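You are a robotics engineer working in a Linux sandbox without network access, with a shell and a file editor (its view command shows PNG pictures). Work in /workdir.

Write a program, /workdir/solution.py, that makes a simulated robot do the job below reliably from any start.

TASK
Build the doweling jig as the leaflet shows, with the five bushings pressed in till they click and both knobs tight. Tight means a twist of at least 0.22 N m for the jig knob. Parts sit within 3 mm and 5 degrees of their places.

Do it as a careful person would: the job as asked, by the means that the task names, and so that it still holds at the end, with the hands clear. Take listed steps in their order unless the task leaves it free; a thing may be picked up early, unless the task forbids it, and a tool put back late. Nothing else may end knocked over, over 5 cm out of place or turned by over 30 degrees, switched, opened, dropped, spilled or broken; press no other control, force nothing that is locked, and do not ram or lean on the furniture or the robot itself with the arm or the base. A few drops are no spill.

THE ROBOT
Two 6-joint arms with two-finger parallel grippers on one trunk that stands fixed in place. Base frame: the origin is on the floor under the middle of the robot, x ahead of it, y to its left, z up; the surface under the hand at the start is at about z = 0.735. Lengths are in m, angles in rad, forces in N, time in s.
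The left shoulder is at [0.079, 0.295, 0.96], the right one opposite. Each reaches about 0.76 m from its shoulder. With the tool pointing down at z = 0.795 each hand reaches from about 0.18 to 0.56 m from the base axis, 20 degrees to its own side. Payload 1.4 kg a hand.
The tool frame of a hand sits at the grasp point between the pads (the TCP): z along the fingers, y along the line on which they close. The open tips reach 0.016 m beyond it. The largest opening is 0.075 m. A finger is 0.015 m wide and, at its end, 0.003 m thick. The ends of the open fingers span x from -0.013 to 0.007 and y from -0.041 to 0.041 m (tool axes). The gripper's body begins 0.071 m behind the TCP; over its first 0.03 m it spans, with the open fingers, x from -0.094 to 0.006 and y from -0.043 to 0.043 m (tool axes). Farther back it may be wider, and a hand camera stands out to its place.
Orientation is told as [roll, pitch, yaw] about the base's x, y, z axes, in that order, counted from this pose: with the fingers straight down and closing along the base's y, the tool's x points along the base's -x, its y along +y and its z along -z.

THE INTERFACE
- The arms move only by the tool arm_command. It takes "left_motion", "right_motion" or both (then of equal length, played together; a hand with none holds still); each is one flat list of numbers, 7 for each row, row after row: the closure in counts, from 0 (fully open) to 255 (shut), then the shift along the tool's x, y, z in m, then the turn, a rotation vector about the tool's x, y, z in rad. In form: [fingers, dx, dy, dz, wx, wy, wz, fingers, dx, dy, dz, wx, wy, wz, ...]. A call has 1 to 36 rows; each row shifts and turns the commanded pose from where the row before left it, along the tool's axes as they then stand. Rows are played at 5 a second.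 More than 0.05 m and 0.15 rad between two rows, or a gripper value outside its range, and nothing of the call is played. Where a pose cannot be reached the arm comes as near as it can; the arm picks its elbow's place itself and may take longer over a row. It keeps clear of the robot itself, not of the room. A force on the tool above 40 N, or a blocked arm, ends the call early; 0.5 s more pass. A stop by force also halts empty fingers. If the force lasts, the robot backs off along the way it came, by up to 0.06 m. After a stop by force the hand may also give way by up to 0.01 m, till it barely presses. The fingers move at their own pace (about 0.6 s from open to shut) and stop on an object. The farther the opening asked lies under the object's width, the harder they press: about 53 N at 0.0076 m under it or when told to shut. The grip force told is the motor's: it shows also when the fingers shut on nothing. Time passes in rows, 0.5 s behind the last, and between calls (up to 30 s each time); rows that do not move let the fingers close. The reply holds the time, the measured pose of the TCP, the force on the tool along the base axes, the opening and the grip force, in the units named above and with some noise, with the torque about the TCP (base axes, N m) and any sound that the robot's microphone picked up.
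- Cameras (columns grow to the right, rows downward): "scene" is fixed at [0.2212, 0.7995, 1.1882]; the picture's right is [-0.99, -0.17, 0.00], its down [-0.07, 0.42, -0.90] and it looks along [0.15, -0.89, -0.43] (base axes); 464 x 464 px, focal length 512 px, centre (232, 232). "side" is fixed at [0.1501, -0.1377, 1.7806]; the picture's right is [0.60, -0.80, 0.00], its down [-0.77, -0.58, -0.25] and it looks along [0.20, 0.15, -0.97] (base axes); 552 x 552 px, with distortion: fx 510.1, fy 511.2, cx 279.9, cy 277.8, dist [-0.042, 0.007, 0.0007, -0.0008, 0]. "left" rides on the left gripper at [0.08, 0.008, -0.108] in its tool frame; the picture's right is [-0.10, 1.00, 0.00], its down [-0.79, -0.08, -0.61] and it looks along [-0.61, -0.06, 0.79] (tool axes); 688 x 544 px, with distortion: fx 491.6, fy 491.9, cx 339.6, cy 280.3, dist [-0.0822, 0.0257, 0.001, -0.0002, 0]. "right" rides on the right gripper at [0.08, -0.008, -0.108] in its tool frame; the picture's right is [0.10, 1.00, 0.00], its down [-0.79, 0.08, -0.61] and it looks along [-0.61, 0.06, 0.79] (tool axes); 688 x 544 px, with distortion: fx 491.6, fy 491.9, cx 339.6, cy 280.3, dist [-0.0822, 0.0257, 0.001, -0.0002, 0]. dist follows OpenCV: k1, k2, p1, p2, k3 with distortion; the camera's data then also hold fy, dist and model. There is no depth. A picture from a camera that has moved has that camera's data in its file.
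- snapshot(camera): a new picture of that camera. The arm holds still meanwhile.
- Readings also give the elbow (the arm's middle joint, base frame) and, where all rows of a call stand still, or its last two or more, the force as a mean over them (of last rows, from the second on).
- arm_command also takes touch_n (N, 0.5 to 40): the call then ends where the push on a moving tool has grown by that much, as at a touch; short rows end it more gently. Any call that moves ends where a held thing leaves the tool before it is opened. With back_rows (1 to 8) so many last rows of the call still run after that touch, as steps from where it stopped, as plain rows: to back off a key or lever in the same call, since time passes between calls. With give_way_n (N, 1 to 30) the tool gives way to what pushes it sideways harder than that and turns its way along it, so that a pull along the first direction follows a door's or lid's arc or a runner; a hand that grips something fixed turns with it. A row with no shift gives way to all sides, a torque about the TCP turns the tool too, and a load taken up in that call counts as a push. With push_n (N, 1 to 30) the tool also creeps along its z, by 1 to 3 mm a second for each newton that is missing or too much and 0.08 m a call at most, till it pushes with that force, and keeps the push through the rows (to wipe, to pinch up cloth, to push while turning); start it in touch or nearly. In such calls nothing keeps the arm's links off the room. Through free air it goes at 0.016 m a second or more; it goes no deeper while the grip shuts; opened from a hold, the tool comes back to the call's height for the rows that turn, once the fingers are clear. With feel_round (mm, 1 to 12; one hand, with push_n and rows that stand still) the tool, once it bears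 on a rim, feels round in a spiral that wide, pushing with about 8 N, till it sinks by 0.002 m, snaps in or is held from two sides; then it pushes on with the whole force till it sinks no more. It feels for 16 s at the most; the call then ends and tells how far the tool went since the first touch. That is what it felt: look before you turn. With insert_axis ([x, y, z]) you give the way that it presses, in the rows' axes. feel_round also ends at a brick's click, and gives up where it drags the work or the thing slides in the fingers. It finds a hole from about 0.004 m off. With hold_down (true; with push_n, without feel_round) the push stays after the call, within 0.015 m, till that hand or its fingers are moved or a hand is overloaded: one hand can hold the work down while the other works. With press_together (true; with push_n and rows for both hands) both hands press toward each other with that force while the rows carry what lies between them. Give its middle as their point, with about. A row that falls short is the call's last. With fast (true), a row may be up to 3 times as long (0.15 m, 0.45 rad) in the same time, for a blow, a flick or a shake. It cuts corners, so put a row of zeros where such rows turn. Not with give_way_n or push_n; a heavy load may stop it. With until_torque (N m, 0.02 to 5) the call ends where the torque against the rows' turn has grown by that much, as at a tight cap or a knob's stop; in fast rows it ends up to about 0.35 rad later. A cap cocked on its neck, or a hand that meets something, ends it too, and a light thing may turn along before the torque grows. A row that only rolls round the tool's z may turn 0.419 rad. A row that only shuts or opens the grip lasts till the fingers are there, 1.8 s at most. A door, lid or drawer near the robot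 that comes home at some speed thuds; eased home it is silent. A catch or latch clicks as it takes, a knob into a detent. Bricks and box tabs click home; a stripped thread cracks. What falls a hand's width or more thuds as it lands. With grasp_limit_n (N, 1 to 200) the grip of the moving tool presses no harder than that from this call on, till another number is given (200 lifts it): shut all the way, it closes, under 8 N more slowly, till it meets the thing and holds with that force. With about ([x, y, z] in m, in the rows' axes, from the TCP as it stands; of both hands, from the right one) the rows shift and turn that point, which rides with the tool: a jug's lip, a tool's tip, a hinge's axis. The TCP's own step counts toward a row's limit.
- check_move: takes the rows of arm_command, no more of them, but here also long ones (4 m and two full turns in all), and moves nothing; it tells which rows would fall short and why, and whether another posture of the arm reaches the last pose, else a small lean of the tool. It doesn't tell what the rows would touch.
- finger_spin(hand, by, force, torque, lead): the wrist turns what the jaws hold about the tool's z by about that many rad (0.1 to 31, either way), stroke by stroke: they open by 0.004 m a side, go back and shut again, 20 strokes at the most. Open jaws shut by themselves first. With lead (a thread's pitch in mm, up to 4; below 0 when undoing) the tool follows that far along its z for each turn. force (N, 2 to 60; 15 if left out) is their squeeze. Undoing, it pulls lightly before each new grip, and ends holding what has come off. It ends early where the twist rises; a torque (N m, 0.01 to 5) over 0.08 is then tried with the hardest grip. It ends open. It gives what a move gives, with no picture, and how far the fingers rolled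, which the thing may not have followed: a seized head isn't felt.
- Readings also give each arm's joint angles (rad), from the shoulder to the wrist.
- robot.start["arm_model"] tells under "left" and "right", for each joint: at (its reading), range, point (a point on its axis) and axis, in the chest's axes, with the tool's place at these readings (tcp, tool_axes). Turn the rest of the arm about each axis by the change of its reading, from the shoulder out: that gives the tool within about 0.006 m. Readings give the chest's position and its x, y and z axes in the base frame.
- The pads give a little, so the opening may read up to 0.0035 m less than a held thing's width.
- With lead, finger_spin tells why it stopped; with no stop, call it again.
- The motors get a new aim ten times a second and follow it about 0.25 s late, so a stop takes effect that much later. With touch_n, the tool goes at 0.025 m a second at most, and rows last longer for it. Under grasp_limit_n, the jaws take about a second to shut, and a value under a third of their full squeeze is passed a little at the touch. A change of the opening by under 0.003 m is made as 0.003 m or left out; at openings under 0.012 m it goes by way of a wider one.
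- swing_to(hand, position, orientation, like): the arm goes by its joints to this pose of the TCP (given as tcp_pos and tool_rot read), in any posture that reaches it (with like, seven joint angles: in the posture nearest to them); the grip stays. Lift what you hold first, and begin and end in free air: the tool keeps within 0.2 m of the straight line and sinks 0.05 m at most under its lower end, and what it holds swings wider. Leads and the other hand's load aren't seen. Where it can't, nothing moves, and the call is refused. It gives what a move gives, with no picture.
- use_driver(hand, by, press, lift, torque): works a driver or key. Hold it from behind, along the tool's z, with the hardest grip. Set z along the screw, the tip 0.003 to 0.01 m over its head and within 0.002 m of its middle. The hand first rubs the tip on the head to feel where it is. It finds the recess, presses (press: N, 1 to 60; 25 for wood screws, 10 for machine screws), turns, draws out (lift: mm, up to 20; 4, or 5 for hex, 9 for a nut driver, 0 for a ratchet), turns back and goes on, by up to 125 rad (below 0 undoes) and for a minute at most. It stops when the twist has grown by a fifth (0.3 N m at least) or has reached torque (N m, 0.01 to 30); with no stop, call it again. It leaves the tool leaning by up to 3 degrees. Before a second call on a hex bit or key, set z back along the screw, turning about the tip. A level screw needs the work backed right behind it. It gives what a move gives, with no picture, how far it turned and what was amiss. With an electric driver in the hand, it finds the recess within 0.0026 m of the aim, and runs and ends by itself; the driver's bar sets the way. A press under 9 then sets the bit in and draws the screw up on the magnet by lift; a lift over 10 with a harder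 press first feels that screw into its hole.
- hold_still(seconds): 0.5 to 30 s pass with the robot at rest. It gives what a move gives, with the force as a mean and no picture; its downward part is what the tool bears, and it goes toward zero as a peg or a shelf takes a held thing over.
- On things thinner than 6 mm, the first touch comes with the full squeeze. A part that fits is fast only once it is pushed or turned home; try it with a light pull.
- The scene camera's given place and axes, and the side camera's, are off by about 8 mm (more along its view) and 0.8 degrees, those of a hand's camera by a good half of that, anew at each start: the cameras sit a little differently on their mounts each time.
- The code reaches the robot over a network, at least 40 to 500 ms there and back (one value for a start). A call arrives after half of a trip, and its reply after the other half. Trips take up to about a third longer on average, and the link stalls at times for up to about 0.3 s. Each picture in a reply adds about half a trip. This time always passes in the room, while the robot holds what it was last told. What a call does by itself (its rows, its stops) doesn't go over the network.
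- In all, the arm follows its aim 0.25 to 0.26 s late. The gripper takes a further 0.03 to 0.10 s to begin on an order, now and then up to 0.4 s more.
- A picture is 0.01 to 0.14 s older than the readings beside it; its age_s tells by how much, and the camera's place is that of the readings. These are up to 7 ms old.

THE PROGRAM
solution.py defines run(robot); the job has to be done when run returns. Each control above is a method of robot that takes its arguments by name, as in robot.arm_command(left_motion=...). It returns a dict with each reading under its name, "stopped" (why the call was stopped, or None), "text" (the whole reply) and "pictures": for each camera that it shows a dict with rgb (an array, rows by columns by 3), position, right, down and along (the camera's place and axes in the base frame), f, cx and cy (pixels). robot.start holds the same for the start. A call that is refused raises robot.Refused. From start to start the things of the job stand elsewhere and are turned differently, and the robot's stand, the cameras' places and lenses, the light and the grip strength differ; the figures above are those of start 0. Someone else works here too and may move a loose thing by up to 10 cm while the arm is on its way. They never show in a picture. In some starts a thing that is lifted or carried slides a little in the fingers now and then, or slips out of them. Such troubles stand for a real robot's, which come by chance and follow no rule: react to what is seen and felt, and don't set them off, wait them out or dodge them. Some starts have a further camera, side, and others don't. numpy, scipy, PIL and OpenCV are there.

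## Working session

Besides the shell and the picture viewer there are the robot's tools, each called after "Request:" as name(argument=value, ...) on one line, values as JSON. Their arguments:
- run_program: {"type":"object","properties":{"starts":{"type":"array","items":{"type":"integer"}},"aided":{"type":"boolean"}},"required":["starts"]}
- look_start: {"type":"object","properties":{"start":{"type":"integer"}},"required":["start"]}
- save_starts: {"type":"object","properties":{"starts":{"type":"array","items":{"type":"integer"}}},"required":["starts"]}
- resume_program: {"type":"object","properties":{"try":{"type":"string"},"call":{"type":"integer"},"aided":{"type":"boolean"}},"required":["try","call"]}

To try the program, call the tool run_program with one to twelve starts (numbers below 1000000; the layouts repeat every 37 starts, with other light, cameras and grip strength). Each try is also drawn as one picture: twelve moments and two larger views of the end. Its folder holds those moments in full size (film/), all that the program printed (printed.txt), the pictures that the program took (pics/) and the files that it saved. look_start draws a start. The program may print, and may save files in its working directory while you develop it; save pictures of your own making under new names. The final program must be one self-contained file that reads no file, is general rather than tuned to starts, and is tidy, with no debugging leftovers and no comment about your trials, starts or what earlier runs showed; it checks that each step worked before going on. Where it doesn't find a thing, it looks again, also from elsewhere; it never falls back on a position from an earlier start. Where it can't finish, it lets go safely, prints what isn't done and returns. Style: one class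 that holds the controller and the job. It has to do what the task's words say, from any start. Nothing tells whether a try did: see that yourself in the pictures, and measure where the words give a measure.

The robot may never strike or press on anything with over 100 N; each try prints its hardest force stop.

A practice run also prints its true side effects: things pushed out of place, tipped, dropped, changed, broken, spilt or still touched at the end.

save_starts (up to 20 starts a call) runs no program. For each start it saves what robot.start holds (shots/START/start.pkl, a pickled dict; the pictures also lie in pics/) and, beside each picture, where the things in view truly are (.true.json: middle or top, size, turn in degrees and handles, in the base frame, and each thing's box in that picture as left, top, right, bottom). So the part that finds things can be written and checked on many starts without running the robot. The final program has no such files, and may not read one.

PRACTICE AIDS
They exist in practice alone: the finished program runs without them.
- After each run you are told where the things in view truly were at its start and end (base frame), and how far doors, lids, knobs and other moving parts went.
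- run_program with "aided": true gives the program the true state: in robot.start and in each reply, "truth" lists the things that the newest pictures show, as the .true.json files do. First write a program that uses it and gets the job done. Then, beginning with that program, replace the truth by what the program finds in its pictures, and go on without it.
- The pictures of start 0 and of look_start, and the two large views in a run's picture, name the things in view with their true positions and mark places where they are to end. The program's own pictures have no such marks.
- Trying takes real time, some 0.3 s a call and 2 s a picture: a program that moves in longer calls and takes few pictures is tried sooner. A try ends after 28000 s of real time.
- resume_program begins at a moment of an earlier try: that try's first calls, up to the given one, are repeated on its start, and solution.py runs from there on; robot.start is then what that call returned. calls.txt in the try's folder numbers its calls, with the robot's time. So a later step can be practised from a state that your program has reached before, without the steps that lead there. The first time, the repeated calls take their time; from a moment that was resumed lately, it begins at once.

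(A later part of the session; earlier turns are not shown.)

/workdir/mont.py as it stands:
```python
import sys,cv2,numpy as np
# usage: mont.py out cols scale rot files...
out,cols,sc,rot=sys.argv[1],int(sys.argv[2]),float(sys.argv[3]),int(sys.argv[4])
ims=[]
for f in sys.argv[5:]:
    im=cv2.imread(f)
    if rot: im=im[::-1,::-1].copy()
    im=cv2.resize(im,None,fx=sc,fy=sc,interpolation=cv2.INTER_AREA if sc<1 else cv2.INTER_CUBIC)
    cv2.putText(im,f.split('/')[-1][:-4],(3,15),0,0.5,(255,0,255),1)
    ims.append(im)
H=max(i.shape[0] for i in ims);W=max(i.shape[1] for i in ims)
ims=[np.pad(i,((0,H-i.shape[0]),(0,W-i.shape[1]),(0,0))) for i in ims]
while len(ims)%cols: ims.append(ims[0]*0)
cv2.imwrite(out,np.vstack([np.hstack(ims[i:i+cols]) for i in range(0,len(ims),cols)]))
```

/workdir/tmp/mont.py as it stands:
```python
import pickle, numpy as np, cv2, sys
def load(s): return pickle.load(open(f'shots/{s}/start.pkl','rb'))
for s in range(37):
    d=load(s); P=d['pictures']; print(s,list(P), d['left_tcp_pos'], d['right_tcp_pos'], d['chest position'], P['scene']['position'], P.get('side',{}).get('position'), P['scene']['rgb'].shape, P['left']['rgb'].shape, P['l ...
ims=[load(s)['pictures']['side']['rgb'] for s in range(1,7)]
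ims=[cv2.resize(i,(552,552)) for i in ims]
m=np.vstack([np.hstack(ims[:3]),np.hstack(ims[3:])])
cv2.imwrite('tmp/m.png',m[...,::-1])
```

View /workdir/start0/pics/000_side.png

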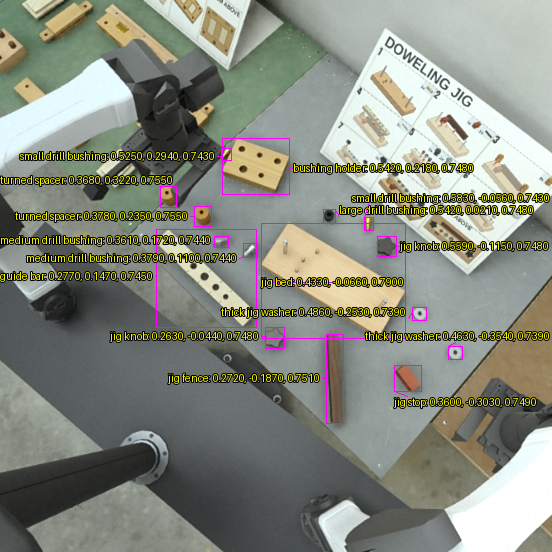

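View /workdir/start0/pics/000_scene.png

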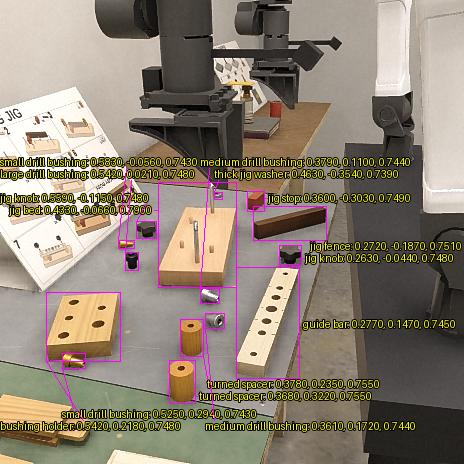

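```bash
cd /workdir; python3 mont.py tmp/m.png 3 0.9 1 runs/005_start6/pics/{004,016,034,050,070,075}_right.png; python3 - <<'E'
import pickle
L=pickle.load(open('runs/005_start6/log.pkl','rb'))
for i,e in enumerate(L): print(i,e['tag'],e['hand'],e['p'],e['rpy'])
E
cat tmp/fit.py | head -120
```

```text
0 bed right [0.2814, -0.1741, 0.9406] [0.197, -0.157, -0.084]
1 bed right [0.2599, -0.2497, 0.9138] [0.148, -0.48, 0.531]
2 bed right [0.3234, -0.0709, 0.9213] [-0.176, -0.18, -0.548]
3 bed right [0.2954, -0.2871, 0.9887] [-0.005, -0.271, 1.049]
4 bed right [0.3865, -0.1822, 0.9436] [0.021, 0.075, 1.595]
5 bed right [0.3783, -0.1396, 0.9247] [0.002, 0.285, -0.478]
6 bed right [0.3447, -0.0968, 0.9068] [-0.026, -0.075, -0.79]
7 bed right [0.3526, -0.2452, 0.9884] [0.012, -0.087, 1.283]
8 bed right [0.3049, -0.2601, 0.9532] [-0.171, -0.264, 1.276]
9 bed right [0.3367, -0.1383, 0.9731] [-0.204, 0.269, 1.199]
10 bed right [0.3808, -0.2084, 0.8994] [0.046, -0.16, 1.424]
11 bed right [0.3333, -0.2331, 0.9033] [0.162, -0.293, 0.824]
12 bed right [0.2935, -0.167, 0.9062] [0.115, -0.243, 0.077]
13 bed right [0.2286, -0.1298, 0.9024] [-0.136, -0.498, 0.129]
14 bed right [0.3353, -0.2567, 0.9634] [0.216, -0.155, 0.801]
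15 bed right [0.3538, -0.2256, 0.9132] [0.037, -0.223, 1.197]
16 bed right [0.3692, -0.2311, 0.8897] [-0.134, -0.301, 1.683]
17 bed right [0.3461, -0.1518, 0.9235] [0.115, 0.108, -0.223]
18 bed right [0.2828, -0.1671, 0.945] [0.096, -0.153, 0.077]
19 bed right [0.2862, -0.1252, 0.9109] [-0.234, -0.206, 0.271]
20 bed right [0.261, -0.0965, 0.9482] [-0.119, -0.249, -0.159]
21 bed right [0.3483, -0.0747, 0.9118] [-0.176, -0.113, -0.693]
22 bed right [0.2906, -0.2457, 0.9078] [0.272, -0.38, 0.469]
23 bed right [0.2305, -0.1946, 0.9864] [-0.063, -0.255, 0.464]
24 bed right [0.364, -0.1635, 0.9589] [0.153, 0.286, -0.368]
25 bed right [0.2926, -0.2069, 0.9477] [-0.069, -0.189, 0.761]
26 jig knob right [0.3701, -0.3931, 0.8048] [-0.003, 0.246, 0.002]
27 jig knob right [0.3701, -0.3952, 0.8051] [-0.009, -0.302, 0.506]
28 jig stop right [0.4474, -0.4236, 0.8039] [0.017, 0.138, 0.101]
29 jig stop right [0.4437, -0.4261, 0.8031] [-0.044, -0.398, 0.607]
30 thick jig washer right [0.166, -0.4384, 0.8772] [0.016, 0.138, 0.101]
31 thick jig washer right [0.1644, -0.438, 0.8814] [-0.049, -0.393, 0.616]
32 guide bar right [0.2096, -0.1604, 0.8935] [0.019, 0.141, 0.098]
33 guide bar right [0.2076, -0.1598, 0.9045] [-0.04, -0.405, 0.606]
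34 bed left [0.3656, -0.0483, 0.9283] [0.288, -0.106, -1.948]
35 bed left [0.252, -0.0894, 0.9953] [-0.168, -0.15, -0.054]
36 bed left [0.3696, -0.0296, 0.906] [0.292, -0.253, -1.953]
37 bed left [0.2088, -0.0812, 0.9731] [-0.251, -0.298, 0.033]
38 bed left [0.4064, 0.0052, 0.9373] [0.11, -0.349, -1.911]
39 bed left [0.3788, -0.0487, 0.8978] [-0.124, -0.297, -1.323]
40 bed left [0.278, -0.094, 0.926] [-0.22, -0.229, -0.046]
41 bed left [0.3217, -0.1273, 0.9158] [-0.234, -0.007, 0.405]
42 bed left [0.2529, -0.0345, 0.9278] [0.077, -0.415, -0.78]
43 bed left [0.2187, -0.1489, 0.9198] [-0.068, -0.455, 0.15]
44 bed left [0.2311, -0.0598, 0.9804] [-0.058, -0.304, -0.41]
45 bed left [0.3503, -0.0874, 0.902] [-0.248, -0.03, -0.333]
46 bed left [0.2252, -0.1194, 0.9662] [-0.119, -0.281, 0.061]
47 bed left [0.3159, -0.0346, 0.9416] [-0.19, -0.266, -0.684]
48 bed left [0.3112, -0.1262, 0.961] [-0.21, 0.028, 0.372]
49 bed left [0.3698, -0.0324, 0.9384] [0.023, -0.206, -1.494]
50 small drill bushing left [0.4589, 0.0818, 0.8128] [-0.056, -0.01, -0.623]
51 small drill bushing left [0.4604, 0.0801, 0.8123] [0.092, -0.55, -1.464]
52 medium drill bushing left [0.4146, 0.1527, 0.7984] [-0.057, -0.014, -0.625]
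53 medium drill bushing left [0.417, 0.157, 0.7955] [0.096, -0.55, -1.464]
54 medium drill bushing left [0.2172, 0.1398, 0.783] [-0.059, -0.012, -0.621]
55 medium drill bushing left [0.2093, 0.152, 0.8611] [0.089, -0.548, -1.457]
56 large drill bushing left [0.2691, 0.1227, 0.8735] [-0.061, -0.016, -0.622]
57 large drill bushing left [0.2737, 0.126, 0.871] [0.092, -0.55, -1.458]
58 turned spacer left [0.3184, 0.1758, 0.8672] [-0.061, -0.017, -0.621]
59 turned spacer left [0.3198, 0.1792, 0.8679] [0.094, -0.55, -1.459]
60 bushing holder left [0.357, 0.0639, 0.8905] [-0.059, -0.011, -0.623]
61 bushing holder left [0.3607, 0.064, 0.8863] [0.099, -0.549, -1.461]
import sys; sys.path.insert(0,'dev')
from vis0 import *
from scipy.optimize import least_squares
run=sys.argv[1]
L=[l for l in pickle.load(open(f'runs/{run}/log.pkl','rb')) if l['tag']=='bed']
C,R,Xs,ci,pi,uv,r=pickle.load(open(f'tmp/sfm_{run}.pkl','rb'))
cnt=np.bincount(ci[r<1],minlength=len(L))
TH=[];MO=[]
for l in L:
    h=l['hand']; Rt=rpy2R(l['rpy']); TH.append(ik(h,np.array(l['p']),Rt)); P=l['pic']; Rc=np.array([P['right'],P['down'],P['along']]).T
    MO.append((Rt.T@(P['position']-l['p']),Rt.T@Rc))
mount={h:(np.median([m[0] for m,l in zip(MO,L) if l['hand']==h],0),Rot.from_matrix([m[1] for m,l in zip(MO,L) if l['hand']==h]).mean().as_matrix()) for h in SG}
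print(mount)
for m,l in list(zip(MO,L))[:6]: print((m[0]-mount[l['hand']][0])*1e3,np.degrees(rv(m[1]@mount[l['hand']][1].T)),l['pic']['age_s'])
def grav(h,th):
    p,Rt,J=fk(h,th,True); pts=[(J[1][0]+J[2][0])/2,(J[2][0]+J[3][0])/2,J[3][0],J[4][0],p-Rt[:,2]*0.11-Rt[:,0]*0.044]; ms=[1.2,1.0,0.45,0.4,0.7]
    return np.array([sum(m*np.cross(q-J[j][0],[0,0,-9.81])@J[j][1] for k,(q,m) in enumerate(zip(pts,ms)) if k+1>=j) for j in range(6)])
G=np.array([grav(l['hand'],t) for l,t in zip(L,TH)])
def model(x,i):
    h=L[i]['hand']; y=x[7+24*(h=='left'):][:24]
    p,Rt=fk(h,TH[i]+y[:6]+use[0]*y[12:18]*G[i]+use[1]*y[18:24]*np.tanh(G[i]/0.1))
    return p+Rt@(mount[h][0]+y[6:9]),Rt@Rv(y[9:12])@mount[h][1]
def res(x):
    o=[]
    for i in range(len(L)):
        c,Rc=model(x,i); Q=Rv(x[3:6]); c2=Q@(C[i]-[0.4,0,0.8])*(1+x[6])+[0.4,0,0.8]+x[:3]
        o.append(np.r_[(c2-c)*1e3,np.degrees(rv(Q@R[i]@Rc.T))*6]*(cnt[i]>40))
    return np.r_[np.ravel(o),x[7:]/np.tile([0.05]*6+[0.005]*3+[0.008]*3+[0.02]*12,2)]
for use in((0,0),(1,0),(1,1)):
    s=least_squares(res,np.zeros(55),loss='soft_l1'); e=s.fun[:6*len(L)].reshape(-1,6)
    print(use,'rms mm',e[cnt>40,:3].std(0),'deg',e[cnt>40,3:].std(0)/6,'gauge',s.x[:7])
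    for k in(7,31): y=s.x[k:k+24]; print(' dq',np.degrees(y[:6]).round(2),'mount',(y[6:9]*1e3).round(1),np.degrees(y[9:12]).round(2),'c',np.degrees(y[12:18]).round(2),'b',np.degrees(y[18:]).round(2))
for i in range(len(L)):
    if len(sys.argv)>2: print(i,cnt[i],e[i,:3].round(1),(e[i,3:]/6).round(2),G[i].round(2))
```

View /workdir/tmp/m.png

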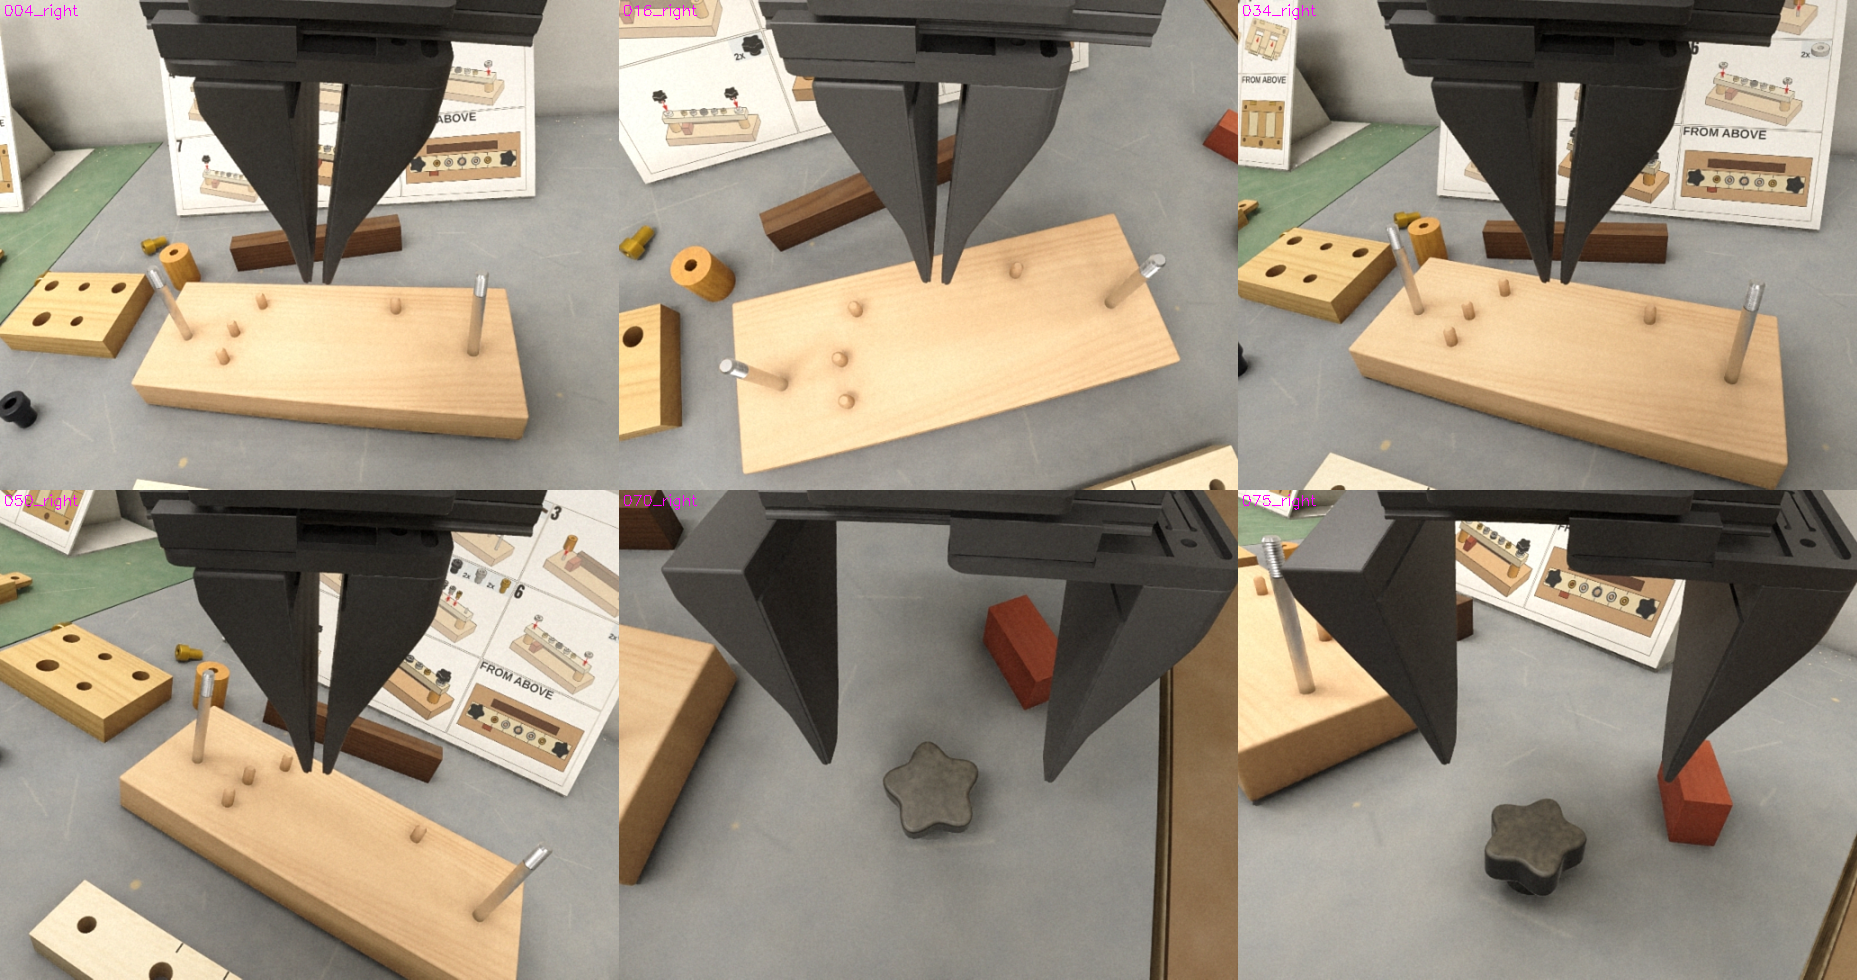

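```bash
cd /workdir; python3 - <<'E'
import cv2,numpy as np
H=cv2.getPerspectiveTransform(np.float32([[733,302],[1114,213],[1179,360],[744,474]]),np.float32([[-140,55],[140,55],[140,-55],[-140,-55]]))
print(cv2.perspectiveTransform(np.float32([[[785,384],[1110,304],[857,311],[1015,272],[843,360],[849,401]]]),H).round(0))
E
cat tmp/fing2.py; python3 - <<'E'
import pickle
s=pickle.load(open('/workdir/shots/6/start.pkl','rb'))
print({k:v for k,v in s.items() if k not in('pictures','arm_model','text')}); print({k:v for k,v in s['pictures']['left'].items() if k!='rgb'})
import numpy as np
for i in range(0,37,4):
    s=pickle.load(open(f'/workdir/shots/{i}/start.pkl','rb')); print(s['chest position'],s['chest axes'], s['left_tcp_pos'],s['right_tcp_pos'])
E
```

```text
[[[-110.   -9.]
  [ 111.   -9.]
  [ -57.   28.]
  [  56.   29.]
  [ -72.   -3.]
  [ -72.  -29.]]]
import sys; sys.path.insert(0,'dev')
from vis0 import *
MT={'left':(np.array([79.85,8,-108.36])*1e-3,Rv(np.radians([-28.4416,-31.3733,91.7781]))),'right':(np.array([79.87,-8,-107.04])*1e-3,Rv(np.radians([-30.5675,-27.727,81.1094])))}
ZS=np.array([16,10,0,-13,-30,-50.]); ZB=np.array([16,5,-10,-30.])
def model(m,w):
    P=[]
    for sg in(-1,1):
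        z=np.linspace(14.5,-50,40); P.append(np.c_[7+0*z,sg*(w/2+np.interp(-z,-ZS,m[:6])),z])
        if w>25:
            z=np.linspace(15,-28,25); P.append(np.c_[np.interp(-z,-ZB,m[6:10]),sg*(w/2+np.interp(-z,-ZB,[0,0,m[10],m[11]])),z])
            x=np.linspace(5,-6,8); P.append(np.c_[x,sg*(w/2+0*x),16+0*x])
        y=np.linspace(0.4,1.0,4); P.append(np.c_[7+0*y,sg*(w/2+y),m[12]+0*y])
    T=np.vstack([np.gradient(p,axis=0) for p in P]); return np.vstack(P)*1e-3,T
cams=[]
for s in range(37):
    d=pickle.load(open(f'shots/{s}/start.pkl','rb'))
    for h in SG:
        vs=[(View(d['pictures'][h]),d[h+'_gripper_width']*1e3)]
        if s==3: vs+=[(View(l['pic']),l['w']*1e3) for l in pickle.load(open('runs/006_start3/log.pkl','rb'))[:6] if l['hand']==h]*3
        cams.append(dict(h=h,vs=vs,x=np.zeros(6),s=s))
m=np.array([1.5,2.4,4,6.3,12.8,21,-8,-17.7,-31,-48.5,0,0,15.7])
def setc(c,v): v.C=MT[c['h']][0]+c['x'][:3]; v.R=Rv(c['x'][3:])@MT[c['h']][1]
def nrm(v,P,T): uv=v.px(P); t=v.px(P+T*1e-5)-uv; t/=np.linalg.norm(t,axis=1,keepdims=True); return uv,np.c_[-t[:,1],t[:,0]]
for c in cams:
    v,w=c['vs'][0]; setc(c,v); P,T=model(m,w); uv,n=nrm(v,P,T); b=np.round(np.arctan2(n[:,1],n[:,0])/(np.pi/8)).astype(int)%8
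    rs=v.response(2.0); g=np.arange(-16,16.1,1)*1e-3; D=np.stack(np.meshgrid(g,g,g[::2]),-1).reshape(-1,3)@v.R.T
    q=np.round(v.px(P[None,::2]-D[:,None])).astype(int); s=rs[b[None,::2],q[...,1].clip(0,543),q[...,0].clip(0,687)].mean(1); c['x'][:3]=D[s.argmax()]
for rng in(6,5,4,3,3,2,2,2):
    N=len(cams); H=np.zeros((13+6*N,)*2); g=np.zeros(len(H)); allr=[]
    for i,c in enumerate(cams):
        for v,w in c['vs']:
            setc(c,v); P,T=model(m,w); uv,n=nrm(v,P,T); off,mag=v.edges(uv,n,rng); G=jac(v,P,n)
            Jm=np.array([(G*(model(m+np.eye(13)[k]*0.01,w)[0]-P)).sum(1)/0.01 for k in range(13)]).T
            J=np.c_[Jm,-G,-np.cross(P-v.C,G)]; wt=np.minimum(mag/0.1,1)/(1+(off/(rng/3))**2)*v.ok(uv); ix=np.r_[:13,13+6*i+np.arange(6)]
            H[np.ix_(ix,ix)]+=J.T@(J*wt[:,None]); g[ix]+=J.T@(wt*off); allr.append(np.median(abs(off)))
        pw=1/np.array([0.005]*3+[0.006]*3)**2; ix=13+6*i+np.arange(6); H[ix,ix]+=pw; g[ix]-=pw*c['x']
    H[:13,:13]+=np.eye(13)*3; d=np.linalg.solve(H,g); m+=d[:13]
    for i,c in enumerate(cams): c['x']+=d[13+6*i:][:6]
print(m,np.round(allr,2))
for h in SG:
    X=np.array([c['x'] for c in cams if c['h']==h])*np.r_[[1e3]*3,[57.3]*3]; print(h,X.mean(0),X.std(0),abs(X).max(0))
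for s in(3,6): print([c['x']*np.r_[[1e3]*3,[57.3]*3] for c in cams if c['s']==s])
{'stopped': None, 't': 0.0, 'left_tcp_pos': [0.3097, 0.1272, 1.0038], 'left_tool_rot': [0.002, -0.007, -0.004], 'left_force': [0.4, -0.4, 0.1], 'left_torque': [0.0, 0.01, -0.02], 'left_gripper_width': 0.075, 'left_grasp_force': 0.0, 'left_joint angles': [0.534, 0.265, 0.0, 1.428, 1.443, 1.576, 0.532], 'left_elbow': [0.1371, 0.2551, 1.2149], 'right_tcp_pos': [0.2728, -0.4481, 0.9601], 'right_tool_rot': [-0.009, 0.002, -0.003], 'right_force': [0.3, 0.0, -0.7], 'right_torque': [0.0, -0.01, 0.02], 'right_gripper_width': 0.075, 'right_grasp_force': 0.0, 'right_joint angles': [-0.518, 0.094, 0.0, 1.806, 1.239, 1.58, -0.515], 'right_elbow': [0.099, -0.3221, 1.2229], 'chest position': [-0.0001, 0.0001, 0.9599], 'chest axes': [[1.0, 0.0, 0.0], [0.0, 1.0, 0.0], [0.0, 0.0, 1.0]]}
{'position': array([0.2296, 0.1352, 1.1117]), 'right': array([0.1003, 0.995 , 0.0027]), 'down': array([ 0.783 , -0.0807,  0.6168]), 'along': array([ 0.6139, -0.0597, -0.7872]), 'f': 491.6, 'cx': 339.6, 'cy': 280.3, 'fy': 491.9, 'dist': array([-0.0822,  0.0257,  0.001 , -0.0002,  0.    ]), 'model': 'radial', 'age_s': 0.098}
[-0.0001, -0.0, 0.9599] [[1.0, -0.0004, 0.0], [0.0004, 1.0, 0.0], [0.0, 0.0, 1.0]] [0.3217, 0.2295, 1.0021] [0.287, -0.4222, 0.9605]
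[-0.0, -0.0, 0.96] [[1.0, -0.0004, 0.0], [0.0004, 1.0, 0.0], [0.0, 0.0, 1.0]] [0.2675, 0.0585, 0.9624] [0.3113, -0.2419, 1.0271]
[0.0002, -0.0001, 0.96] [[1.0, -0.0004, 0.0], [0.0004, 1.0, 0.0], [0.0, 0.0, 1.0]] [0.307, 0.1344, 0.9623] [0.2866, -0.1706, 1.0163]
[0.0, -0.0, 0.9601] [[1.0, -0.0004, 0.0], [0.0004, 1.0, 0.0], [0.0, 0.0, 1.0]] [0.3361, 0.206, 0.9622] [0.3096, -0.1237, 0.9624]
[-0.0001, -0.0001, 0.96] [[1.0, -0.0004, 0.0], [0.0004, 1.0, 0.0], [0.0, 0.0, 1.0]] [0.2712, 0.0377, 0.9858] [0.2896, -0.2637, 0.9623]
[-0.0001, 0.0001, 0.96] [[1.0, -0.0004, 0.0], [0.0004, 1.0, 0.0], [0.0, 0.0, 1.0]] [0.2822, 0.1782, 0.9993] [0.2622, -0.0723, 0.9823]
[0.0001, -0.0, 0.9601] [[1.0, -0.0004, 0.0], [0.0004, 1.0, 0.0], [0.0, 0.0, 1.0]] [0.306, 0.248, 0.9619] [0.2885, -0.423, 0.96]
[0.0003, 0.0, 0.9599] [[1.0, -0.0004, 0.0], [0.0004, 1.0, 0.0], [0.0, 0.0, 1.0]] [0.2989, 0.4009, 0.9582] [0.3231, -0.2267, 0.9625]
[-0.0, 0.0, 0.9601] [[1.0, -0.0004, 0.0], [0.0004, 1.0, 0.0], [0.0, 0.0, 1.0]] [0.2689, 0.2865, 0.9895] [0.3055, -0.3814, 0.958]
[0.0, -0.0003, 0.9602] [[1.0, -0.0004, 0.0], [0.0004, 1.0, 0.0], [0.0, 0.0, 1.0]] [0.3216, 0.0946, 0.9631] [0.3218, -0.2279, 0.9632]
```

```bash
cd /workdir; python3 - <<'E'
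import pickle,cv2,numpy as np
ims=[]
for run in('005_start6','005_start43'):
    L=pickle.load(open(f'runs/{run}/log.pkl','rb'))
    for i in (27,28,30,31,50,51,52,53,56,57,58,59):
        im=L[i]['pic']['rgb'][::-1,::-1,::-1]
        ims.append(im[230:470,230:470].copy())
m=np.vstack([np.hstack(ims[i:i+6]) for i in range(0,len(ims),6)])
cv2.imwrite('tmp/m.png',cv2.resize(m,None,fx=1.25,fy=1.25,interpolation=cv2.INTER_CUBIC))
E
```

```text
(no output)
```

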